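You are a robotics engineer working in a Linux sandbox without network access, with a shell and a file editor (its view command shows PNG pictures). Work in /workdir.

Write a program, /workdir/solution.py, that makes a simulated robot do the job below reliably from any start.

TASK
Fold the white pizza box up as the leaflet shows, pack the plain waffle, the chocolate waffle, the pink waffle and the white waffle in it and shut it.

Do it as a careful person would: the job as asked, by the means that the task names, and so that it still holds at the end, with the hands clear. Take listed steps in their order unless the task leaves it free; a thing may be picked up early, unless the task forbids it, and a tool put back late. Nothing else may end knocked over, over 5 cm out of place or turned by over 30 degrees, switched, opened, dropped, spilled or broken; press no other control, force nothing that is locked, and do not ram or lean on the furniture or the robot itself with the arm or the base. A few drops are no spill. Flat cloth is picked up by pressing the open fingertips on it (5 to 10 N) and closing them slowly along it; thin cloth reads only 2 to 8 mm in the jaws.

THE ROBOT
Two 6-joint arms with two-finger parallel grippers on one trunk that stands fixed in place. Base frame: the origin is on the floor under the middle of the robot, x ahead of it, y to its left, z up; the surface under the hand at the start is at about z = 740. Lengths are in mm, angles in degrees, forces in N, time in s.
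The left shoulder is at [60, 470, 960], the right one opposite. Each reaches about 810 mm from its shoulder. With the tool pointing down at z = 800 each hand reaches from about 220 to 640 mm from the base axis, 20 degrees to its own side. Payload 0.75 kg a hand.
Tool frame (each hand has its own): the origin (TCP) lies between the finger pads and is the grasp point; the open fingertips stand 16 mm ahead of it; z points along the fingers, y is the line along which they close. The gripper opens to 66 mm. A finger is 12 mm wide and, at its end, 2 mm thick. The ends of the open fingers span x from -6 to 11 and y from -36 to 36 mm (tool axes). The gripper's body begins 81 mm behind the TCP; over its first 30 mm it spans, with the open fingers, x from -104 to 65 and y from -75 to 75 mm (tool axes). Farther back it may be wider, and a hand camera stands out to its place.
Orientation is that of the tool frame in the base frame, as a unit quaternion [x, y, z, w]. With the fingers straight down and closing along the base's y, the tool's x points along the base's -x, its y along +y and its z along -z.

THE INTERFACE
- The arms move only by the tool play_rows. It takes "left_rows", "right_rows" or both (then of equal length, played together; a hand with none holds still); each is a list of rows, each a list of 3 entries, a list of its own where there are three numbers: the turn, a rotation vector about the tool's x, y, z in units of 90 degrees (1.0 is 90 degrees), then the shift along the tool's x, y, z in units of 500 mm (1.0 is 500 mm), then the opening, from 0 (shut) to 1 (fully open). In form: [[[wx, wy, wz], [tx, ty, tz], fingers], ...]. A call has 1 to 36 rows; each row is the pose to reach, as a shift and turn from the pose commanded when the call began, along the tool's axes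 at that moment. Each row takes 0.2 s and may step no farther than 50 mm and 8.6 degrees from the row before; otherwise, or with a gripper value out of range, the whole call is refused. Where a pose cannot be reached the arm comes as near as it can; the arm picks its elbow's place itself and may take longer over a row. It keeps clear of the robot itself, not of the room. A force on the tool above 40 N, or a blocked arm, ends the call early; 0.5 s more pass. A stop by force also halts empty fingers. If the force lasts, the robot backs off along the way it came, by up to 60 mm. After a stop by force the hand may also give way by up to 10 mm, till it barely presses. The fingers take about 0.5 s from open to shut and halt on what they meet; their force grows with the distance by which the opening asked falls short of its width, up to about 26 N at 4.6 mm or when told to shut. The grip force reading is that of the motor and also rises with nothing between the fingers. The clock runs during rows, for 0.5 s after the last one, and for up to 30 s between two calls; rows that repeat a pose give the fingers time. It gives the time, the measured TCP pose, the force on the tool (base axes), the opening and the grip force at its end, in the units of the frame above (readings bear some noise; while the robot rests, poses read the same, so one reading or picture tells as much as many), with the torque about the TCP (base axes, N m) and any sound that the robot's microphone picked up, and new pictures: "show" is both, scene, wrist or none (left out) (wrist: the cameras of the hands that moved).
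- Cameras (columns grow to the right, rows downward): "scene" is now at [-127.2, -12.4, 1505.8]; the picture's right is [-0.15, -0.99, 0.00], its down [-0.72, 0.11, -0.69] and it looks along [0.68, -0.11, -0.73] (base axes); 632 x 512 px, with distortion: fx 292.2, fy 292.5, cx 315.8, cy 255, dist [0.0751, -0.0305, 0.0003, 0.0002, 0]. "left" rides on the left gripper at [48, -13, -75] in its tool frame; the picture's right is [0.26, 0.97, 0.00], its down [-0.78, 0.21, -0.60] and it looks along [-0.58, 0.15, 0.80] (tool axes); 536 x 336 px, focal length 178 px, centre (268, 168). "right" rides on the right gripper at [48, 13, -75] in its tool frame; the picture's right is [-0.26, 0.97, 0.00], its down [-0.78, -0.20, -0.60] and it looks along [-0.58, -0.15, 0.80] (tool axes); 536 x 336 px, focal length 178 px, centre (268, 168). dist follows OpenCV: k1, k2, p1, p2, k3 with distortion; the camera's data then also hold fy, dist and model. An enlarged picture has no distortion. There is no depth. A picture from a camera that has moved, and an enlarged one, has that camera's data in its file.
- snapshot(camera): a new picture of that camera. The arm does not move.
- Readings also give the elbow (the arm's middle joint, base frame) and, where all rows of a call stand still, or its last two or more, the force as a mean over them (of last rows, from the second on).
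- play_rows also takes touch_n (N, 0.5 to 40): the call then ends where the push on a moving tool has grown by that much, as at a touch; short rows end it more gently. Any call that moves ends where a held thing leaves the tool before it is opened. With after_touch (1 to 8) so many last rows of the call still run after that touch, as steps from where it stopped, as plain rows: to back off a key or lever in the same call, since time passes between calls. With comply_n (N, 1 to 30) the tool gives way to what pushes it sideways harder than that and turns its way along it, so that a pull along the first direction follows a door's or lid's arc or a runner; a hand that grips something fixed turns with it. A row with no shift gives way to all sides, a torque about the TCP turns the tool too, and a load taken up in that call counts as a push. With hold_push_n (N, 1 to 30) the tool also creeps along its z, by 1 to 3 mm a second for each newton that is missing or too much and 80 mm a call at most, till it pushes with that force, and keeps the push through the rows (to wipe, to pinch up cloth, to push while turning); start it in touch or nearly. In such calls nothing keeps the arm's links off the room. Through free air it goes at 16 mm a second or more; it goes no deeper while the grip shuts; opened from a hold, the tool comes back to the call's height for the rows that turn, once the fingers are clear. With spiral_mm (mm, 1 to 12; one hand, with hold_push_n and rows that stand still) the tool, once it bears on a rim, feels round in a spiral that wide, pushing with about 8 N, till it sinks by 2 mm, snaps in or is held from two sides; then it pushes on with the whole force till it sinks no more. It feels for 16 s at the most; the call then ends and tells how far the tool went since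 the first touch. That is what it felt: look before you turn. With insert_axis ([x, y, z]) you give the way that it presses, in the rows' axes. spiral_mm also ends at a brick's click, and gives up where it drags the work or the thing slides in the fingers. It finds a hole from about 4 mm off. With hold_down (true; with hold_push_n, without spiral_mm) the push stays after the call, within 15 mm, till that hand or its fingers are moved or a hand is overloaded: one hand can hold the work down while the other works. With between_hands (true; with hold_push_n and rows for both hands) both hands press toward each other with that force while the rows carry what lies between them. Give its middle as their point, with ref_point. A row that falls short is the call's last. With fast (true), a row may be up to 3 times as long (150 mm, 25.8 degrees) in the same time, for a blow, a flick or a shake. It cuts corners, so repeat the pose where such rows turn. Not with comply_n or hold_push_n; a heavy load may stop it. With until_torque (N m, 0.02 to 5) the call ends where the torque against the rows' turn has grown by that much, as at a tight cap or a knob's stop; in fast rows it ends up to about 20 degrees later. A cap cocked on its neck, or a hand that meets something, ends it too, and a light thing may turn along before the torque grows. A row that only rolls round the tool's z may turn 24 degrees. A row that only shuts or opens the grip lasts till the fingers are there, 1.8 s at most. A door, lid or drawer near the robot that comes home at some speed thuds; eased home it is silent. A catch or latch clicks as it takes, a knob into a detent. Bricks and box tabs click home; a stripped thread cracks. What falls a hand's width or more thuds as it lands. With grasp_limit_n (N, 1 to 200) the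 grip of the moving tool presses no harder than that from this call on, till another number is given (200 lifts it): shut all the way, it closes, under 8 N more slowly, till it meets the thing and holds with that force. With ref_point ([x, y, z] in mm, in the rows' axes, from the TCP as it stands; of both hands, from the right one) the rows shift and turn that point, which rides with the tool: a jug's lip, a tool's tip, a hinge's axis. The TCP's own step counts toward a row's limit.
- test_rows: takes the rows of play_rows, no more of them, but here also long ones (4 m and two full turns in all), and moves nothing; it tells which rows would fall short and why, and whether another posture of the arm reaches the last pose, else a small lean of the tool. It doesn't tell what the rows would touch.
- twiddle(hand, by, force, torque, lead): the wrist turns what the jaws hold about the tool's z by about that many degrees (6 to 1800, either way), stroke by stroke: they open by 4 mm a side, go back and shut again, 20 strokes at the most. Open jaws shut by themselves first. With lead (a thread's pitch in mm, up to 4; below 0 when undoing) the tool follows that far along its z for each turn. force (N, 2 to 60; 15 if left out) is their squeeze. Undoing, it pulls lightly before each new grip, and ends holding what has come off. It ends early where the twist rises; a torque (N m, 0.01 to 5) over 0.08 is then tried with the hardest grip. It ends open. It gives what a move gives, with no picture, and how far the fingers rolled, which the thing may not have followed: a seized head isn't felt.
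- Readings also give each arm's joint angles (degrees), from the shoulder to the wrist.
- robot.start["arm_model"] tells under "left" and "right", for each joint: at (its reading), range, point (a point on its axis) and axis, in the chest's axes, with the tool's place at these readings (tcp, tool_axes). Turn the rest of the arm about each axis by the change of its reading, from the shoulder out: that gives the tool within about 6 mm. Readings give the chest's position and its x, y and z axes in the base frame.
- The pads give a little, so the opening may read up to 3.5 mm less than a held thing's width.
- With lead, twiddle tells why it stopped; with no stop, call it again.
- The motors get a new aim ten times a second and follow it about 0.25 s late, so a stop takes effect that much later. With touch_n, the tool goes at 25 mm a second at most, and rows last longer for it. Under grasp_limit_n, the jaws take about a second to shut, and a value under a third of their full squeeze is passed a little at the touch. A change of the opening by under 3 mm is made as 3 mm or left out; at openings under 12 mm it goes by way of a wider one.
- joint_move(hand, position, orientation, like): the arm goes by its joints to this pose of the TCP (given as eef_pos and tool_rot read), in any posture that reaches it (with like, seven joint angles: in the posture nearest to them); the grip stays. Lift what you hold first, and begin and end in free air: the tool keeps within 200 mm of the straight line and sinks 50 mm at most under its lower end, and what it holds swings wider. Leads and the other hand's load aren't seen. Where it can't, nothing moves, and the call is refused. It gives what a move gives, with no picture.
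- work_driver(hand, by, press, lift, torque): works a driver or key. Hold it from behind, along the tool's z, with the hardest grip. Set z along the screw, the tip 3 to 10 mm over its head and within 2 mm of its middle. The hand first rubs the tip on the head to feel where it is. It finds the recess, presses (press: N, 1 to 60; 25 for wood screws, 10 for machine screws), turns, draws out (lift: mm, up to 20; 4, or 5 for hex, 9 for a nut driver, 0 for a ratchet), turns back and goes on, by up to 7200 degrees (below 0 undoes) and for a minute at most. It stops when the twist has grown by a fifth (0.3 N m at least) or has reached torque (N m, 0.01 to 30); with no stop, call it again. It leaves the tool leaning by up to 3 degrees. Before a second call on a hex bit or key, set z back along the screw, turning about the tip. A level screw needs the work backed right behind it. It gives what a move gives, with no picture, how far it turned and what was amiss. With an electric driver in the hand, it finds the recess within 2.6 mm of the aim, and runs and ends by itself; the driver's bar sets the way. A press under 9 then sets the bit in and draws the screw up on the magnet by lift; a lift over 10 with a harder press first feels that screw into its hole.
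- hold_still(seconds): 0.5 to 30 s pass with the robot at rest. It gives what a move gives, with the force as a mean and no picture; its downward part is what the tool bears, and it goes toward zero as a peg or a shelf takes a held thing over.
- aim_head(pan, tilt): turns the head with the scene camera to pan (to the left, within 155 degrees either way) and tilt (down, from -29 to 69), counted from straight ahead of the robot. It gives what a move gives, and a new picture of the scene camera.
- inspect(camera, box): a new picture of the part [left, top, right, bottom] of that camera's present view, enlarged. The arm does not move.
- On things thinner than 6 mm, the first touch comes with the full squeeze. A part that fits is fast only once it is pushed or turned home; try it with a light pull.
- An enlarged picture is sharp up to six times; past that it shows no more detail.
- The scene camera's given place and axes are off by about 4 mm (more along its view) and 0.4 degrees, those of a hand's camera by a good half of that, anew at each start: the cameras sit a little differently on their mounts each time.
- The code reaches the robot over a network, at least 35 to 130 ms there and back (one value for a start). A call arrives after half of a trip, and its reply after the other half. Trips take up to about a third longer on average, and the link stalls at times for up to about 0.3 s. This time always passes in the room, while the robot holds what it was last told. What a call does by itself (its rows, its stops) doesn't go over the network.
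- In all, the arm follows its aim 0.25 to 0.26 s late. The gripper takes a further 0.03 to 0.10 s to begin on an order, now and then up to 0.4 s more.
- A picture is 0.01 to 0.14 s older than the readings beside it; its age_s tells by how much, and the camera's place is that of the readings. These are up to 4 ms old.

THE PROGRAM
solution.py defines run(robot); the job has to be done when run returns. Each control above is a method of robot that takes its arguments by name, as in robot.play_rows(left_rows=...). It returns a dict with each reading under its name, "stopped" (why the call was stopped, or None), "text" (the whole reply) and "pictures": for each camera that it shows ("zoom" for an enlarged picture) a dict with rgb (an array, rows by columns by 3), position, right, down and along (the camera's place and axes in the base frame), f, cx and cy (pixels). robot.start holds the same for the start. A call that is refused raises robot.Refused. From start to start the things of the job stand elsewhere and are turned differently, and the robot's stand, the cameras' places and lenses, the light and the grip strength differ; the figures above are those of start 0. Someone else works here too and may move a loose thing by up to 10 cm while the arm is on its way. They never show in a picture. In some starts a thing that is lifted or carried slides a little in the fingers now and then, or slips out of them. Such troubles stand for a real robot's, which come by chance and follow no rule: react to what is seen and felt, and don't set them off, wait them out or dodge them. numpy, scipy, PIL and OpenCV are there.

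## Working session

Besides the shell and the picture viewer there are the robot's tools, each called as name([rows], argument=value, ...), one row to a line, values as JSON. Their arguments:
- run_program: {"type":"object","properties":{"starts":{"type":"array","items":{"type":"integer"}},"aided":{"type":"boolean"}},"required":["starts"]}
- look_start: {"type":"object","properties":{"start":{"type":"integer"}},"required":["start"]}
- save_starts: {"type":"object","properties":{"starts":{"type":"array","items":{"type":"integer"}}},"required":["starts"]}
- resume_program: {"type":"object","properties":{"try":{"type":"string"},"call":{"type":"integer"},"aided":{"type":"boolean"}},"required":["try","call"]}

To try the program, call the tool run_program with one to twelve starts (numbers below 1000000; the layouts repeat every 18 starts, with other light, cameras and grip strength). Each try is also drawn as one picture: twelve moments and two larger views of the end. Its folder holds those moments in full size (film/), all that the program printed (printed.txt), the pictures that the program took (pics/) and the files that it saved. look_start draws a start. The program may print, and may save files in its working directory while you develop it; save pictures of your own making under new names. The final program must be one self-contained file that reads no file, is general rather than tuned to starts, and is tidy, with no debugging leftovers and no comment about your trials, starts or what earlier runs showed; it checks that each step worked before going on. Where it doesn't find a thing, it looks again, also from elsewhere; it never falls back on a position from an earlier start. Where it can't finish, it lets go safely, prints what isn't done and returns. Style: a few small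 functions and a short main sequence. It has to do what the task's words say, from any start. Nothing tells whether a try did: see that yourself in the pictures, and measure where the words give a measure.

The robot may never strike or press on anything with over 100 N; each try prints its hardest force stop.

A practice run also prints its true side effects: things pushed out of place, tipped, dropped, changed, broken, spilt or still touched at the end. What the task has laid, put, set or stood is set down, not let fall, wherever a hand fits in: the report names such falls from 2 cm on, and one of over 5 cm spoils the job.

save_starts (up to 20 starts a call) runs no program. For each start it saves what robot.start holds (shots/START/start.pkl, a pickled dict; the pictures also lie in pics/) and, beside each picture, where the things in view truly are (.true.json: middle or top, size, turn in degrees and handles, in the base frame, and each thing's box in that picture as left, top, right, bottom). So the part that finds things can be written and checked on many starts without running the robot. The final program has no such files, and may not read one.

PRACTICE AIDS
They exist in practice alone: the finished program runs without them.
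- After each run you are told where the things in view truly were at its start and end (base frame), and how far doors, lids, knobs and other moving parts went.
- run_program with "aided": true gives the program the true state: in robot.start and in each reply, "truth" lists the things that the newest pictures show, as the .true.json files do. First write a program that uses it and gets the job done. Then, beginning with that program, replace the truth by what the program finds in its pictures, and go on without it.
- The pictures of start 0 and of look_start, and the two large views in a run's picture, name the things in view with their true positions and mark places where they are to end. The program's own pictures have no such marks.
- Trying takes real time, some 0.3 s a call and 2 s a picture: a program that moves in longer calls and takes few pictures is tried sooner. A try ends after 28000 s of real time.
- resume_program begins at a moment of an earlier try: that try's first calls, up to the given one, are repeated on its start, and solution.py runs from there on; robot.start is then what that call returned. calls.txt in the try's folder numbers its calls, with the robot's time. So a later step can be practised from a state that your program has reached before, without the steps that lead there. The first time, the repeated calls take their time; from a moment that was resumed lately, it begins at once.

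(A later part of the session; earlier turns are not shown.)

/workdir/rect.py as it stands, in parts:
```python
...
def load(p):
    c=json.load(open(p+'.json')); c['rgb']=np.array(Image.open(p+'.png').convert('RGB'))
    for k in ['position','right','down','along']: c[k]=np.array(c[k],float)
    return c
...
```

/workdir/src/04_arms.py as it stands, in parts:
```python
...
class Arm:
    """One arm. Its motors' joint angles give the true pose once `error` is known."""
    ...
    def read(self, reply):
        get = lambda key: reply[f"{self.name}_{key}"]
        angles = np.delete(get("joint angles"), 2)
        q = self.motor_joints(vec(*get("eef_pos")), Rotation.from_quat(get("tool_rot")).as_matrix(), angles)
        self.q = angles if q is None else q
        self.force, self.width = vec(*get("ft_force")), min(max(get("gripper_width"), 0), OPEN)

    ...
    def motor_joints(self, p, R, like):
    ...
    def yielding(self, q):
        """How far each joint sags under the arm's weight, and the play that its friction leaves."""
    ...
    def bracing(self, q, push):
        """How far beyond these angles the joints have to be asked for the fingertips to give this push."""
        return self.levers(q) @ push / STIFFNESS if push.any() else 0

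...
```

```bash
cd /workdir && grep -v "^      #" runs/056_start2/trace.txt | head -14 | cut -c1-170; python3 - <<'EOF'
import pickle, numpy as np, glob
exec(''.join(open(f).read() for f in sorted(glob.glob('/workdir/src/*.py'))))
np.set_printoptions(precision=2, suppress=True, linewidth=200)
arm = Arm('left', pickle.load(open('/workdir/shots/16/start.pkl', 'rb')))
for n, c, who, A, r in pickle.load(open('runs/056_start2/num.pkl', 'rb')):
    if c == 'play_rows' and who[0] in ('probe', 'press'):
        q, e, aim, told = A['left']; asked = arm.motor_joints(*told, q); sag, play = arm.yielding(q)
        print(n, who[0], 'q', q.round(1), 'lead', ((asked + sag - q - arm.bracing(q, aim[3])) / play).round(1), 'F', r['left_ft_force'], aim[3][2].round())
EOF
```

```text
STAGE 1_0 call 95 t=0 move the box
    cost easiest tow 0 ['left', 'right side', 0, 0, -1]
  LOOK #104 0.91 [382.7 120.7 180.1] rs=88 rfe=-20 rbe=-21 | off [-6.3 -3.3  0.1] 
    cost probe lift 15 ['left', -55, 0, 1]
VARIANT -2.4 13 24 left [-55, 0, 1]
   grip   tilt  -2.5 w 59.4 inner(-11.5, 1.7) outer( -2.7,-0.9) Fo  10 Fz  29 T -0.99 g 13 fold 0.1 at [519.0, 124.0, 742.0] box [388.0, 124.0, 742.0]
   0      tilt  -0.7 w 59.4 inner(-11.2, 1.7) outer( -2.3, 0.9) Fo   9 Fz  30 T -1.18 g 12 fold 2.3 at [519.0, 124.0, 743.0] box [388.0, 124.0, 742.0]
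   2      tilt   1.1 w 59.4 inner(-11.5, 1.6) outer( -2.6, 2.7) Fo   8 Fz  32 T -1.19 g 12 fold 4.6 at [519.0, 124.0, 744.0] box [388.0, 124.0, 742.0]
   4      tilt   3.2 w 59.2 inner(-11.4, 1.7) outer( -2.8, 5.0) Fo   8 Fz  31 T -1.17 g 12 fold 7.0 at [519.0, 124.0, 745.0] box [388.0, 124.0, 741.0]
   7      tilt   6.1 w 58.9 inner(-11.5, 1.3) outer( -3.4, 7.6) Fo   8 Fz  32 T -1.22 g 11 fold 10.5 at [519.0, 124.0, 746.0] box [388.0, 124.0, 741.0]
   10     tilt   8.9 w 58.8 inner(-11.4, 1.6) outer( -3.9,10.7) Fo   7 Fz  32 T -1.32 g 11 fold 14.0 at [518.0, 124.0, 748.0] box [388.0, 124.0, 741.0]
   14     tilt  13.2 w 58.2 inner(-11.5, 1.8) outer( -5.4,15.1) Fo   6 Fz  33 T -1.24 g 12 fold 18.9 at [518.0, 124.0, 750.0] box [388.0, 124.0, 741.0]
   19     tilt  18.3 w 57.8 inner(-11.7, 1.5) outer( -7.3,19.6) Fo   5 Fz  32 T -0.94 g 12 fold 25.0 at [517.0, 124.0, 752.0] box [388.0, 124.0, 741.0]
   25     tilt  22.6 w  0.0 inner( -1.8, 1.4) outer(-52.3, 1.4) Fo  -1 Fz  10 T -0.01 g 12 fold 8.5 at [524.0, 124.0, 745.0] box [393.0, 125.0, 742.0]
108 press q [ 32.3  53.9  62.    0.5  65.3 -56.5] lead [ 1.3  1.  -1.6 -0.4  0.2 -2.4] F [0.8, 0.4, 15.3] 0.0
109 press q [ 32.3  53.9  61.9   0.5  65.5 -56.6] lead [ 1.   1.   0.3 -0.5 -1.   0.2] F [3.1, -0.3, 21.8] -12.0
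110 press q [ 32.3  53.9  61.9   0.5  65.5 -56.6] lead [ 1.   1.   0.4 -0.   1.  -1.8] F [0.5, -0.6, 27.7] -22.0
111 probe q [ 32.2  53.1  63.5   0.8  64.  -56.5] lead [ 1.8  1.9 -3.4 -0.4  8.2 -2.3] F [15.0, -7.5, 28.7] -27.0
112 probe q [ 32.3  52.9  64.    0.9  64.1 -56.3] lead [ 3.1  1.3 -0.8 -1.   2.3 -1.2] F [9.9, -5.7, 28.7] -27.0
114 probe q [ 32.8  51.8  66.   -0.3  61.8 -55.3] lead [-0.5  2.5 -5.8  5.5 14.4 -7.6] F [9.5, -5.1, 30.4] -27.0
116 probe q [ 33.1  50.4  68.5  -1.3  59.1 -54.5] lead [ 0.2  2.2 -4.8  1.5 11.3 -4.8] F [7.9, -4.5, 31.9] -27.0
118 probe q [ 33.6  49.   71.2  -2.7  56.  -53.3] lead [ 0.3  2.3 -5.3  1.9 12.5 -5.5] F [8.1, -4.3, 31.2] -27.0
120 probe q [ 34.3  47.3  74.6  -4.8  52.1 -51.4] lead [ -1.6   2.8  -7.5   6.2  18.6 -10.3] F [8.5, -3.8, 32.3] -27.0
122 probe q [ 35.   45.8  77.5  -7.5  48.6 -48.8] lead [ -2.    2.5  -6.1   8.3  15.2 -13.1] F [6.9, -2.6, 32.1] -27.0
124 probe q [ 36.1  43.6  82.2 -11.8  43.  -44.5] lead [ -4.5   3.2  -9.2  17.4  23.9 -23.9] F [6.4, -4.4, 33.0] -27.0
126 probe q [ 37.5  41.6  87.  -18.6  37.2 -37.6] lead [ -7.7   3.3 -10.7  32.1  28.3 -41.5] F [5.1, -2.3, 32.0] -27.0
128 probe q [ 40.2  39.9  94.2 -29.6  31.3 -25.2] lead [-18.9   3.1 -15.3  56.9  30.1 -76.4] F [-1.2, 0.2, 10.1] -27.0
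130 probe q [ 32.8  50.5  65.4  -1.   62.9 -55.6] lead [  55.4  -12.6   65.9 -167.  -165.4  192.8] F [-7.0, 3.4, 1.3] -27.0
137 press q [ 32.6  52.6  64.6   0.7  63.8 -55.1] lead [ 0.2  0.8 -0.6  0.5 -0.  -1.5] F [7.5, -5.7, 15.1] 0.0
138 press q [ 32.5  52.4  65.1   0.9  63.7 -54.9] lead [ 1.   1.   0.2 -2.8  0.6 -0.9] F [5.2, -2.8, 22.4] -12.0
139 press q [ 32.6  52.4  65.1   0.8  63.6 -54.8] lead [ 0.2  1.   0.2 -2.   2.6 -2.7] F [12.4, -6.7, 28.1] -22.0
140 probe q [ 32.6  52.   65.7   0.8  63.  -54.7] lead [ 0.8  1.4 -1.3 -1.7  6.1 -4.3] F [15.1, -7.9, 27.2] -27.0
141 probe q [ 32.7  51.8  66.1   0.9  63.2 -54.6] lead [ 1.8  0.8  1.1 -2.4 -0.9 -3.2] F [8.4, -4.9, 28.2] -27.0
143 probe q [ 33.2  50.3  68.9  -0.4  60.1 -53.5] lead [ -2.1   2.4  -5.5   4.5  15.1 -10.4] F [10.5, -6.6, 29.6] -27.0
145 probe q [ 33.7  48.9  71.6  -1.9  57.1 -52.1] lead [-2.   2.3 -4.9  4.4 13.7 -9.4] F [9.9, -6.1, 29.5] -27.0
147 probe q [ 34.2  47.7  73.8  -3.   54.5 -51.2] lead [-1.5  2.2 -4.6  3.6 13.  -8.1] F [10.0, -6.9, 28.9] -27.0
149 probe q [ 34.9  46.1  76.9  -5.4  50.9 -48.9] lead [ -3.5   2.6  -6.2   8.3  17.6 -13.9] F [8.3, -5.8, 30.4] -27.0
151 probe q [ 35.7  44.6  80.   -8.3  47.2 -46.1] lead [ -4.1   2.4  -5.8  11.3  16.6 -17.2] F [6.5, -5.1, 31.9] -27.0
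153 probe q [ 36.8  42.6  84.3 -13.   42.  -41.4] lead [ -6.9   3.   -8.5  21.5  24.3 -29.9] F [6.9, -5.0, 31.9] -27.0
155 probe q [ 38.1  40.9  88.4 -19.3  37.1 -34.9] lead [ -8.6   2.9  -8.8  32.2  25.  -42.7] F [4.8, -4.0, 34.3] -27.0
157 probe q [ 40.   38.6  94.6 -31.5  30.8 -21.9] lead [-12.5   3.5 -12.3  61.6  29.8 -79.5] F [6.4, -4.3, 16.0] -27.0
159 probe q [ 42.1  37.5  99.5 -49.2  27.1  -3.5] lead [ -14.9    0.8  -11.8   97.8   22.3 -120.8] F [8.5, -5.4, 15.3] -27.0
161 probe q [ 33.2  49.2  67.9  -1.   62.  -53.6] lead [  76.5  -13.4   75.8 -280.6 -182.8  323.1] F [-6.5, 4.6, 0.4] -27.0
```

```bash
cd /workdir && ls && wc -l src/*.py && cat build.sh && cat dev/wrap.py
```

```text
__pycache__
build.sh
calfit.py
dev
dry.py
dry2.py
ed.py
idfit.py
kfit.py
lib.py
lookpic.py
looks.py
mk.sh
mont.py
ov.py
pics
pin_an.py
pnp.py
rect.py
runs
shots
solution.py
src
src_054
start0
tr.sh
   85 src/01_geometry.py
   66 src/02_cameras.py
   65 src/03_blank.py
  248 src/04_arms.py
  201 src/05_box.py
  117 src/06_measuring.py
   87 src/07_planning.py
  132 src/08_moves.py
  193 src/09_folding.py
   90 src/10_lid.py
  134 src/11_waffles.py
   50 src/12_main.py
 1468 total
#!/bin/bash
# ./build.sh final | ./build.sh [stop_at [run stage [extra.py]]]
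cd /workdir
if [ "$1" = final ]; then cat src/*.py > solution.py; else
R=None; [ -n "$2" ] && [ "$2" != - ] && R="('$2', '$3')"
(cat src/*.py; echo; echo "STOP_AT, RESUME = ${1:-0}, $R"; cat dev/wrap.py; [ -n "$4" ] && cat dev/$4.py) > solution.py
[ "$R" != None ] && grep "^STAGE $3 " runs/$2/trace.txt; fi
python3 -m py_compile solution.py; date


# ======== DEBUG WRAPPER
import pickle, sys, traceback, time
np.set_printoptions(precision=1, suppress=True, linewidth=220)
TR = open('trace.txt', 'w'); D = dict(calls=0, t=0, depth=0, stage=0, reply={}, skip=None, known={}); NUM = []
def say(*a, out=False):
    print(*a, file=TR, flush=True)
    if out: print(*a)
NAMES = {'front wall': 'front', 'wall top': 'ledge', 'inner wall': 'liner', 'back wall': 'back', 'right lid wing': 'right wing', 'left lid wing': 'left wing', 'lid flap': 'flap'}
def short(k): return ''.join(w[0] for w in k.split()) if ' ' in k else k
def folded(folds, least=1.5): return ' '.join(f"{short(k)}={v:.0f}" for k, v in folds.items() if abs(v) > least)
def true_state(r):
    T = {t['name'].replace('white pizza box', '').strip(): t for t in r.get('truth', []) if 'pizza' in t['name']}
    return T.get(''), {NAMES.get(k, k): t['now'] for k, t in T.items() if 'now' in t}
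_call = Rig.call
def _logged(self, control, **a):
    f = sys._getframe(1); who = []
    while f and len(who) < 2:
        if f.f_code.co_name not in ('play', 'move', 'jump', 'grip', 'zoom', 'glance', '<lambda>', 'w', 'face', '_logged'): who.append(f.f_code.co_name)
        f = f.f_back
    try: r = _call(self, control, **a)
    except Trouble as e:
        say('   REFUSED', control, who, e); raise
    D['calls'] += 1; D['reply'] = r; D['t'] = r.get('t', D['t']); D['who'] = who
    NUM.append((D['calls'], control, who, {m.name: (m.q, m.error.copy(), m.aim, m.told) for m in self.arms}, {k: v for k, v in r.items() if k not in ('pictures', 'text', 'truth')}))
    b, now = true_state(r) if r.get('pictures') else (None, {})
    changed = ' '.join(f'{short(k)}={v:.0f}' for k, v in now.items() if abs(D['known'].get(k, 0) - v) > 1.5); D['known'].update(now)
    moved = [m for m in self.arms if m.name + '_rows' in a or a.get('hand') == m.name]
    say(f"      #{D['calls']} {D['t']:.0f}s {control[:5]} {'<'.join(who)}", *[f"{m.name[0].upper()} tip{m.tip()} F{m.force.round()} w{m.width}" for m in moved], 'TRUE ' + changed if changed else '')
    if r.get('stopped'): say(f"   STOP #{D['calls']} {who}", r['stopped'][:110])
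    for line in r.get('text', '').split('\n'):
        if 'heard' in line or 'out of reach' in line: say(f"   TEXT #{D['calls']} {who}", line[:200])
    return r
Rig.call = _logged
_feasible = feasible
def feasible(o):
    say('    cost', sys._getframe(1).f_code.co_name, sys._getframe(2).f_code.co_name, round(min(o[0], 999)), [c.name if isinstance(c, Arm) else c if np.isscalar(c) else '.' for c in o[1:]])
    return _feasible(o)
_sighting = sighting
def sighting(rig, box, guesses, shift, yaw):
    seen, share = _sighting(rig, box, guesses, shift, yaw); b, now = true_state(D['reply'])
    off = folded({k: seen.folds[k] - v for k, v in now.items() if k in seen.folds}, 4)
    if b: off = f"{vec(*(seen.pose[:2] - b['centre'][:2]), wrap(seen.pose[2] - b['yaw']))} {off}"
    say(f"  LOOK #{D['calls']} {'wide ' if shift > 50 else ''}{share:.2f} {seen.pose} {folded(seen.folds)} | off {off}")
    return seen, share
_let_go = let_go
def let_go(rig):
    e = sys.exc_info()[1]
    if e: say('  TROUBLE', type(e).__name__, str(e)[:120], '@', '>'.join(f.name for f in traceback.extract_tb(e.__traceback__)[1:] if f.name not in ('<lambda>', 'w'))[:90])
    _let_go(rig)
def save(rig, box, name):
    pickle.dump(dict(pose=box.pose, folds=box.folds, rig={k: getattr(rig, k) for k in ('head_error', 'white', 'clicks')}, scene={k: v for k, v in rig.scene.__dict__.items()},
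                     arms=[(a.error, a.told, a.aim, a.mount, a.q, a.width) for a in rig.arms], calls=D['calls'], waffles=D.get('waffles')), open(name, 'wb'))
_achieve = achieve
def achieve(rig, box, goal, done, act, guesses=(), tries=4):
    D['stage'] += 1; n = [0]; t0 = D['t']; k = D['stage']
    if D['skip'] and D['depth'] == 0:
        if k < D['skip'][0]: return
        S = D['skip'][1]; D['skip'] = None; box.pose, box.folds = S['pose'], S['folds']
    def w(tried):
        n[0] += 1
        if D['depth'] == 1: save(rig, box, f'st{k}_{tried}.pkl')
        say(f"STAGE {k}_{tried} call {D['calls']} t={D['t']:.0f} {goal}")
        if STOP_AT and k >= STOP_AT: raise SystemExit
        act(tried)
    D['depth'] += 1
    try: _achieve(rig, box, goal, done, w, guesses, tries)
    finally:
        D['depth'] -= 1; D['stage'] = k
        if n[0] > 1: D.setdefault('retries', []).append(f'{goal} x{n[0]}')
_find = find_waffles
def find_waffles(rig):
    if D['skip']: return D['waffles']
    found = _find(rig); D.setdefault('waffles', found); say('  WAFFLES', found); return found
_sight = sight_waffle
def sight_waffle(rig, arm, pose, tops, least):
    seen = _sight(rig, arm, pose, tops, least); say('    sight', seen and (seen[0] - pose, seen[1])); return seen
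_set_up, _Rig, _run = set_up, Rig, run
def set_up(rig):
    if not D['skip']:
        box = _set_up(rig); D['first'] = box.pose; pickle.dump(box.pose, open('first.pkl', 'wb')); return box
    S = D['skip'][1]; first = pickle.load(open(f'/workdir/runs/{RESUME[0]}/first.pkl', 'rb')); pickle.dump(first, open('first.pkl', 'wb'))
    rig.__dict__.update(S['rig']); rig.scene.__dict__.update(S['scene']); D['calls'] = S['calls']; D['waffles'] = S['waffles']
    for a, s in zip(rig.arms, S['arms']): a.error, a.told, a.aim, a.mount, a.q, a.width = s
    return Box(first)
def run(robot):
    if RESUME:
        D['skip'] = (int(RESUME[1].split('_')[0]), pickle.load(open(f'/workdir/runs/{RESUME[0]}/st{RESUME[1]}.pkl', 'rb')))
        class Stand:
            start = pickle.load(open('/workdir/shots/16/start.pkl', 'rb'))
            def __getattr__(self, k): return getattr(robot, k)
        stand = Stand()
    try: _run(stand if RESUME else robot)
    except SystemExit: pass
    finally:
        pickle.dump(NUM, open('num.pkl', 'wb')); say(f"END t={D['t']:.0f} calls={D['calls']} retries={D.get('retries')}", out=True)
```

```bash
cd /workdir && cat src/01*.py src/02*.py src/03*.py src/04*.py
```

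```text
"""Folds the pizza box as its leaflet shows, packs the four waffles and shuts the lid.

Lengths are in mm, angles in degrees, forces in N. The box frame has its origin on the table under the
middle of the box's floor, x across the box and y from the front wall toward the lid.
"""
import copy
from collections import namedtuple
from contextlib import suppress
from itertools import product

import cv2
import numpy as np
from scipy.ndimage import gaussian_filter, map_coordinates
from scipy.optimize import least_squares
from scipy.spatial.transform import Rotation

TABLE = 740.0
CARD = 3.0
PLATFORM = np.array([180.0, 833.0])    # the front and the top of the robot's own body
X, Y, UP = np.eye(3)


class Trouble(Exception):
    """A step that could not be finished."""


class Slip(Trouble):
    """What lay between the fingers has left them."""


# ---------------------------------------------------------------- geometry

def vec(*values):
    return np.array(values, float)


def unit(v):
    return np.asarray(v, float) / np.linalg.norm(v, axis=-1, keepdims=True)


def capped(v, most):
    return v * min(1, most / (np.linalg.norm(v) + 1e-9))


def spin(degrees):
    return Rotation.from_rotvec(degrees, degrees=True).as_matrix()


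def spin_of(R):
    return Rotation.from_matrix(R).as_rotvec(degrees=True)


def turn(axis, degrees):
    (x, y, z), c, s = axis, np.cos(np.radians(degrees)), np.sin(np.radians(degrees))
    return c * np.eye(3) + s * np.array([[0, -z, y], [z, 0, -x], [-y, x, 0]]) + (1 - c) * np.outer(axis, axis)


def wrap(degrees):
    return (degrees + 180) % 360 - 180


def polar(degrees):
    return np.cos(np.radians(degrees)), np.sin(np.radians(degrees))


def bearing(v):
    return np.degrees(np.arctan2(v[1], v[0]))


def attitude(along, closing):
    """The tool orientation whose fingers point `along` and close as nearly as may be along `closing`."""
    z = unit(along)
    y = unit(closing - np.dot(closing, z) * z)
    return np.column_stack([np.cross(y, z), y, z])


def leaning(toward, lean, roll=0):
    """Fingers leaning from straight down toward a bearing, closing across it but for the roll."""
    return turn(UP, toward) @ turn(Y, 180 - lean) @ turn(UP, roll)


def course_of(table):
    """A table whose first column counts steps, filled in step by step."""
    table = np.array(table, float)
    return np.column_stack([np.interp(np.arange(table[-1, 0] + 1), table[:, 0], part) for part in table.T[1:]])
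# ---------------------------------------------------------------- cameras

class View:
    """A picture with its camera."""

    def __init__(self, picture):
        self.rgb = picture["rgb"]
        self.place = vec(*picture["position"])
        self.axes = np.column_stack([picture[k] for k in ("right", "down", "along")])
        self.focal = vec(picture["f"], picture.get("fy", picture["f"]))
        self.centre = vec(picture["cx"], picture["cy"])
        self.bend = (0, 0) if picture.get("dist") is None else picture["dist"][:2]
        self.size = vec(*self.rgb.shape[1::-1])
        self.light = gaussian_filter(np.log(self.rgb[..., 2] + 15.0), 0.7)
        self.paleness = self.light - 0.6 * gaussian_filter(np.log(self.rgb[..., 0] + 15.0), 0.7)

    def seen_from(self, place, axes):
        other = copy.copy(self)
        other.place, other.axes = place, axes
        return other

    def nudged(self, by):
        return self.seen_from(self.place + by[:3], spin(by[3:]) @ self.axes)

    def pixel(self, points):
        d = (points - self.place) @ self.axes
        xy = d[..., :2] / np.maximum(d[..., 2:], 1)
        r2 = (xy ** 2).sum(-1, keepdims=True)
        return xy * (1 + self.bend[0] * r2 + self.bend[1] * r2 ** 2) * self.focal + self.centre

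    def shows(self, pixels, margin=3):
        return ((pixels > margin) & (pixels < self.size - 1 - margin)).all(-1)

    def from_above(self, xs, ys, z):
        """The picture laid out on the level plane at height z, rows along xs and columns along ys."""
        grid = np.stack(np.broadcast_arrays(xs[:, None], ys[None], z), -1)
        return cv2.remap(self.rgb, self.pixel(grid).astype(np.float32), None, cv2.INTER_LINEAR)

    def normals(self, points, along, outward):
        """Where points of edges lie in the picture, and the way across each edge there."""
        at = self.pixel(points)
        tangent = unit(self.pixel(points + 0.5 * along) - at + 1e-9)
        across = tangent[:, ::-1] * [1, -1]
        side = np.sign(((self.pixel(points + 0.5 * outward) - at) * across).sum(1, keepdims=True))
        return at, across * side

    def edges(self, at, across, reach, image=None):
        """The nearby places where the picture falls from light to dark, and which of them were found."""
        steps = np.linspace(-reach, reach, 33)
        line = at[:, None] + across[:, None] * steps[:, None]
        image = self.light if image is None else image
        drop = sample(image, line - 0.8 * across[:, None]) - sample(image, line + 0.8 * across[:, None])
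        lit = np.exp(sample(self.light, line - 2 * across[:, None]))
        best = (drop * lit ** 1.5).argmax(1)
        each = np.arange(len(at))
        return line[each, best], (drop[each, best] > 0.04) & (best > 0) & (best < 32) & self.shows(at)


def sample(image, pixels):
    return map_coordinates(image, [pixels[..., 1], pixels[..., 0]], order=1, mode="nearest")


def misses(view, points, found, across):
    return ((view.pixel(points) - found) * across).sum(1)


# ---------------------------------------------------------------- the flat blank

HALF_OUTLINE = [(42, -183.5), (44, -186.7), (74, -186.7), (76, -183.5), (101.5, -183.5), (104, -135.5), (104, -129),
                (108, -129), (110, -135.4), (145, -135.4), (155, -115.4), (155, -75.7), (157, -75.7), (157, 75.7),
                (155, 75.7), (155, 113), (145, 133), (110, 133), (102.4, 136), (110, 137), (120, 143), (132, 158),
                (144.5, 182), (144.5, 254), (102.4, 270), (102.4, 277.2), (97.5, 277.2), (86, 317.8)]
OUTLINE = np.array(HALF_OUTLINE + [(-x, y) for x, y in HALF_OUTLINE[::-1]])
SLOTS = [np.array([(a, -74.7), (a, -70), (b, -70), (b, -74.7)]) for a, b in ((41, 77), (-77, -41))]


def rim(polygon, step=5.0):
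    """Points along a polygon's longer edges, with the directions along the edge and out of the polygon."""
    points, along = [], []
    for a, b in zip(polygon, np.roll(polygon, -1, 0)):
        length = np.linalg.norm(b - a)
        for t in np.arange(2.5, length - 2.4, step) if length > 4.5 else ():
            points.append((*(a + (b - a) * t / length), CARD))
            along.append((*(b - a) / length, 0))
    return np.array(points), np.array(along), np.cross(along, UP)


BLANK_RIM = [np.concatenate(part) for part in zip(rim(OUTLINE), *(rim(slot, 3) for slot in SLOTS))]


def placed(pose, points):
    """Box-frame points in the base frame, for a pose (x, y, yaw) of the box."""
    return np.asarray(points, float) @ turn(UP, pose[2]).T + vec(pose[0], pose[1], TABLE)


def rim_at(pose):
    R = turn(UP, pose[2]).T
    return placed(pose, BLANK_RIM[0]), BLANK_RIM[1] @ R, BLANK_RIM[2] @ R


def rough_blank(view):
    """The pose at which the blank's outline best matches a pale patch on the table."""
    cell = 3.0
    xs, ys = np.arange(-130, 1000, cell), np.arange(-560, 720, cell)
    blue = view.from_above(xs, ys, TABLE + CARD)[..., 2].astype(np.float32)
    middle = blue[(xs > 260) & (xs < 580)][:, (ys > -200) & (ys < 380)]
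    card = np.percentile(middle, 85)
    paleness = np.clip((blue / card - 0.72) / 0.2, 0, 1).astype(np.float32)
    best = (-1, None)
    for yaw in range(0, 360, 3):
        shape = np.zeros((240, 240), np.uint8)
        corners = OUTLINE @ turn(UP, yaw)[:2, :2].T / cell + 120
        cv2.fillPoly(shape, [np.round(corners[:, ::-1] * 16).astype(np.int32)], 1, shift=4)
        inside = (shape - cv2.erode(shape, np.ones((9, 9)))).astype(np.float32)
        outside = (cv2.dilate(shape, np.ones((9, 9))) - shape).astype(np.float32)
        score = cv2.matchTemplate(paleness, inside / inside.sum() - outside / outside.sum(), cv2.TM_CCORR)
        row, column = np.unravel_index(score.argmax(), score.shape)
        if score.max() > best[0]:
            best = (score.max(), vec(xs[row + 120], ys[column + 120], yaw))
    return best[1]


def fit_rim(view, pose, reaches):
    """The pose that lays the blank's outline on the picture's edges."""
    for reach in reaches:
        at, across = view.normals(*rim_at(pose))
        found, ok = view.edges(at, across, reach)
        if ok.any():
            pose = least_squares(lambda p: misses(view, placed(p, BLANK_RIM[0][ok]), found[ok], across[ok]), pose,
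                                 loss="cauchy", f_scale=max(0.5, reach / 5)).x
    return pose


# ---------------------------------------------------------------- the arms

FLANGE = np.array([[0, 0, 1.0], [0, 1, 0], [-1, 0, 0]])
STIFFNESS = vec(2.0, 5.5, 4.0, 0.7, 2.7, 0.5) * 1000 * np.radians(1)    # of the joints, N mm per square degree
OPEN = 66.0
FREE = np.zeros(3)


def fingertip(finger=0, width=0.0):
    """The middle of a finger's end in the tool frame; finger is -1 or 1, or 0 for both when shut."""
    return vec(2.5, finger * width / 2, 14.8)


def droop(R):
    """How far the lowest corner of a finger's end lies under that end's middle."""
    return 5 * abs(R[2, 0]) + 1.2 * abs(R[2, 1])


def strides(a, b):
    """How many rows it takes from one pose to another."""
    return int(max(np.linalg.norm(b[0] - a[0]) / 45, np.linalg.norm(spin_of(a[1].T @ b[1])) / 8)) + 1


def between(a, b, t):
    return a[0] + t * (b[0] - a[0]), a[1] @ spin(t * spin_of(a[1].T @ b[1])), b[2]


class Arm:
    """One arm. Its motors' joint angles give the true pose once `error` is known."""

    def __init__(self, name, start):
        self.name = name
        self.side = 1 if name == "right" else -1
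        self.shoulder = vec(60, -470 * self.side, 960)
        self.error = np.zeros(18)    # joint offsets; shift and tilt of the shoulder; shift and turn of the camera
        self.read(start)
        self.told = self.motor_pose(self.q)
        self.aim = (*self.pose(), self.width, FREE)
        camera, (p, R) = View(start["pictures"][name]), self.told
        self.mount = R.T @ (camera.place - p), R.T @ camera.axes

    def read(self, reply):
        get = lambda key: reply[f"{self.name}_{key}"]
        angles = np.delete(get("joint angles"), 2)
        q = self.motor_joints(vec(*get("eef_pos")), Rotation.from_quat(get("tool_rot")).as_matrix(), angles)
        self.q = angles if q is None else q
        self.force, self.width = vec(*get("ft_force")), min(max(get("gripper_width"), 0), OPEN)

    def motor_pose(self, q):
        upper = turn(UP, self.side * q[0]) @ turn(Y, q[1])
        fore = upper @ turn(Y, q[2] - 90)
        R = fore @ turn(X, self.side * q[3]) @ turn(Y, q[4]) @ turn(X, self.side * q[5]) @ FLANGE
        return self.shoulder + upper @ vec(60, 0, 300) + 300 * fore[:, 0] + 200 * R[:, 2], R

    def motor_joints(self, p, R, like):
        wrist = p - 200 * R[:, 2] - self.shoulder
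        span, upper, fore = np.linalg.norm(wrist), np.hypot(60, 300), 300
        if span > upper + fore - 1:
            return None
        rise = bearing((np.hypot(*wrist[:2]), wrist[2]))
        corner = lambda a, b: np.degrees(np.arccos((a * a + span * span - b * b) / (2 * a * span)))
        lift, pitch = bearing((60, 300)) - rise - corner(upper, fore), corner(fore, upper) - rise
        M = (turn(UP, bearing(wrist)) @ turn(Y, pitch)).T @ R @ FLANGE.T
        bend = np.degrees(np.arccos(np.clip(M[0, 0], -1, 1)))
        twist, roll = self.side * bearing((-M[2, 0], M[1, 0])), self.side * bearing((M[0, 2], M[0, 1]))
        arm = self.side * bearing(wrist), lift, pitch + 90 - lift
        both = vec(*arm, twist, bend, roll), vec(*arm, wrap(twist + 180), -bend, wrap(roll + 180))
        return min(both, key=lambda q: np.abs(q - like)[3:5].sum())

    def pose(self, q=None, error=None):
        """The true pose of the tool at these motor angles."""
        e = self.error if error is None else error
        p, R = self.motor_pose((self.q if q is None else q) + e[:6])
        tilt = spin(e[9:12])
        return self.shoulder + e[6:9] + tilt @ (p - self.shoulder), tilt @ R

    def joints(self, p, R, like=vec(0, 0, 90, 0, 60, 0)):
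        """The motor angles for a true pose, or None where the arm cannot take it."""
        back = spin(self.error[9:12]).T
        q = self.motor_joints(self.shoulder + back @ (p - self.shoulder - self.error[6:9]), back @ R, like)
        if q is None or q[1] > 68 or q[2] < 20 or q[4] > 122 or np.abs(q[[3, 5]]).max() > 168:
            return None
        return q - self.error[:6]

    def camera(self, view, q=None, error=None):
        """A picture of the hand's camera, seen from where that camera truly is."""
        e = self.error if error is None else error
        p, R = self.pose(q, e)
        return view.seen_from(p + R @ (self.mount[0] + e[12:15]), R @ self.mount[1] @ spin(e[15:]))

    def yielding(self, q):
        """How far each joint sags under the arm's weight, and the play that its friction leaves."""
        fore = turn(Y, q[1] + q[2] - 90)
        hand = 1.025 * (fore @ turn(X, q[3]) @ turn(Y, q[4]))[0, 0]
        elbow = 4.25 * fore[0, 0] + hand
        shoulder = elbow + 7.0 * np.sin(np.radians(q[1] + 11.3))
        return (vec(0, 0.125 * shoulder + 0.042, 0.251 * elbow - 0.572, 0, 0.11 * hand, 0),
                vec(0.122, 0.261 + 0.066 * shoulder, 0.729 - 0.082 * elbow, 0.17, 0.19, 0.156))

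    def levers(self, q):
        """How far the fingertips go for a degree of each joint."""
        tips = np.array([p + R @ fingertip() for p, R in map(self.motor_pose, q + np.eye(7, 6) * 0.1)])
        return (tips[:6] - tips[6]) / 0.1

    def bracing(self, q, push):
        """How far beyond these angles the joints have to be asked for the fingertips to give this push."""
        return self.levers(q) @ push / STIFFNESS if push.any() else 0

    def above(self, p, R, height, inward):
        """A place that high over p and at least that far toward the shoulder, where the hand can be turned so."""
        for back in range(inward, 200, 10):
            place = p + height * UP + back * unit((self.shoulder - p) * (0.6, 1, 0))
            q = self.joints(place, R)
            if q is not None and q[2] > 30:
                return place
        raise Trouble(f"the {self.name} arm cannot reach over {p.round()}")

    def tip(self):
        p, R = self.pose()
        return p + R @ fingertip()

    def lag(self):
        return self.aim[0] + self.aim[1] @ fingertip() - self.tip()

    def lacking(self):
        """The further push that would make up for the fingertips' lag."""
        levers = self.levers(self.q)
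        return np.linalg.solve(levers.T @ (levers / STIFFNESS[:, None]), self.lag())

    def orders(self, steps):
        """The poses to ask of the motors for these true poses: each beyond the joints' sag and play."""
        q = self.q
        sag, play = self.yielding(q)
        asked = self.motor_joints(*self.told, q)
        lead = np.clip((asked + sag - q) / play, -1, 1) if asked is not None else 0
        orders = []
        for p, R, width, push in steps:
            before, q = q, self.joints(p, R, q)
            if q is None:
                raise Trouble(f"the {self.name} arm cannot reach {p.round()}")
            sag, play = self.yielding(q)
            q = q + self.bracing(q, push)
            lead = np.clip(lead + (q - before) / 0.12, -1, 1)
            orders.append((*self.motor_pose(q - sag + lead * play), width))
        return orders

    def rows(self, orders):
        p0, R0 = self.told
        return [[(spin_of(R0.T @ R) / 90).tolist(), (R0.T @ (p - p0) / 500).tolist(), width / OPEN] for p, R, width in orders]

    def steps(self, *waypoints, pace=25):
        """Waypoints (place, orientation, opening, push; None keeps it) cut into steps of `pace` mm at the most."""
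        steps, last = [], self.aim
        for waypoint in waypoints:
            goal = [old if new is None else new for old, new in zip(last, (*waypoint, None, None, None, None))]
            swing = spin_of(last[1].T @ goal[1])
            count = int(max(np.linalg.norm(goal[0] - last[0]) / pace, np.linalg.norm(swing) / min(5, pace),
                            np.linalg.norm(goal[3] - last[3]) / 8) + 0.999)
            width = last[2] if last[2] > 0 else min(self.width, goal[2])
            for t in np.arange(1, max(count, 1) + 1) / max(count, 1):
                steps.append((last[0] + t * (goal[0] - last[0]), last[1] @ spin(t * swing),
                              float(width + t * (goal[2] - width)), last[3] + t * (goal[3] - last[3])))
            last = goal
        return steps


class Rig:
    """The robot with its two arms and its head."""

    def __init__(self, robot):
        self.robot = robot
        self.arms = self.left, self.right = Arm("left", robot.start), Arm("right", robot.start)
        self.scene = View(robot.start["pictures"]["scene"])
        self.head_error = np.zeros((2, 3))    # shift and turn of the scene camera, in its own axes
        self.white = np.ones(3)    # the colour of the card in this light
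        self.clear = -np.inf    # the y from which the table is free of waffles
        self.clicks = 0

    def other(self, arm):
        return self.left if arm is self.right else self.right

    def call(self, control, **arguments):
        try:
            reply = getattr(self.robot, control)(**arguments)
        except self.robot.Refused as refusal:
            raise Trouble(str(refusal)) from None
        for arm in self.arms if "left_eef_pos" in reply else ():
            arm.read(reply)
        self.clicks += reply.get("heard", "").count("click")
        return reply

    def check(self, reply):
        """After a stop the motors hold the arms where they are."""
        if reply["stopped"] or "out of reach" in reply["text"]:
            for arm in self.arms:
                arm.told, arm.aim = arm.motor_pose(arm.q - arm.yielding(arm.q)[0]), (*arm.pose(), arm.aim[2], FREE)
            reason = reply["stopped"] or "a pose is out of reach"
            raise (Slip if "left the tool" in reason else Trouble)(reason)

    def jump(self, arm, p, R):
        """Goes through free air by the joints."""
        q = arm.joints(p, R)
        if q is None:
            raise Trouble(f"the {arm.name} arm cannot reach {p.round()}")
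        told = arm.motor_pose(q - arm.yielding(q)[0])
        reply = self.call("joint_move", hand=arm.name, position=told[0].tolist(),
                          orientation=Rotation.from_matrix(told[1]).as_quat().tolist(), like=np.insert(q, 2, 0).tolist())
        arm.told, arm.aim = told, (p, R, arm.aim[2], FREE)
        self.check(reply)

    def play(self, paths, **options):
        """Plays the steps of one arm or both."""
        length = max(map(len, paths.values()))
        paths = {arm: (path + path[-1:] * length)[:length] for arm, path in paths.items()}
        orders = {arm: [(*arm.told, 0)] + arm.orders(path) for arm, path in paths.items()}
        cuts = [max(strides(*each[k:k + 2]) for each in orders.values()) for k in range(length)]
        ticks = [(k, (n + 1) / count) for k, count in enumerate(cuts) for n in range(count)]
        for first in range(0, len(ticks), 36):
            part = ticks[first:first + 36]
            asked = {arm: [between(*each[k:k + 2], t) for k, t in part] for arm, each in orders.items()}
            reply = self.call("play_rows", **{arm.name + "_rows": arm.rows(each) for arm, each in asked.items()}, **options)
            for arm, path in paths.items():
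                arm.told, arm.aim = asked[arm][-1][:2], path[part[-1][0]]
            self.check(reply)

    def move(self, arm, *waypoints, pace=25, **options):
        self.play({arm: arm.steps(*waypoints, pace=pace)}, **options)

    def grip(self, arm, width, force=200):
        """Moves the fingers alone."""
        reply = self.call("play_rows", **{arm.name + "_rows": [[[0, 0, 0], [0, 0, 0], width / OPEN]] * 2}, grasp_limit_n=force)
        arm.aim = (*arm.aim[:2], width, arm.aim[3])
        self.check(reply)

    def glance(self, arm):
        return arm.camera(View(self.call("snapshot", camera=arm.name)["pictures"][arm.name]))

    def face(self, pan, tilt):
        self.scene = View(self.call("aim_head", pan=pan, tilt=tilt)["pictures"]["scene"])

    def zoom(self, points, margin=8):
        """An enlarged scene picture that holds these points."""
        pixels = self.scene.pixel(np.asarray(points))
        box = np.r_[np.maximum(pixels.min(0) - margin, 0), np.minimum(pixels.max(0) + margin, self.scene.size)]
        view = View(self.call("inspect", camera="scene", box=[int(v) for v in box])["pictures"]["zoom"])
        return view.nudged((self.head_error @ self.scene.axes.T).ravel())
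```

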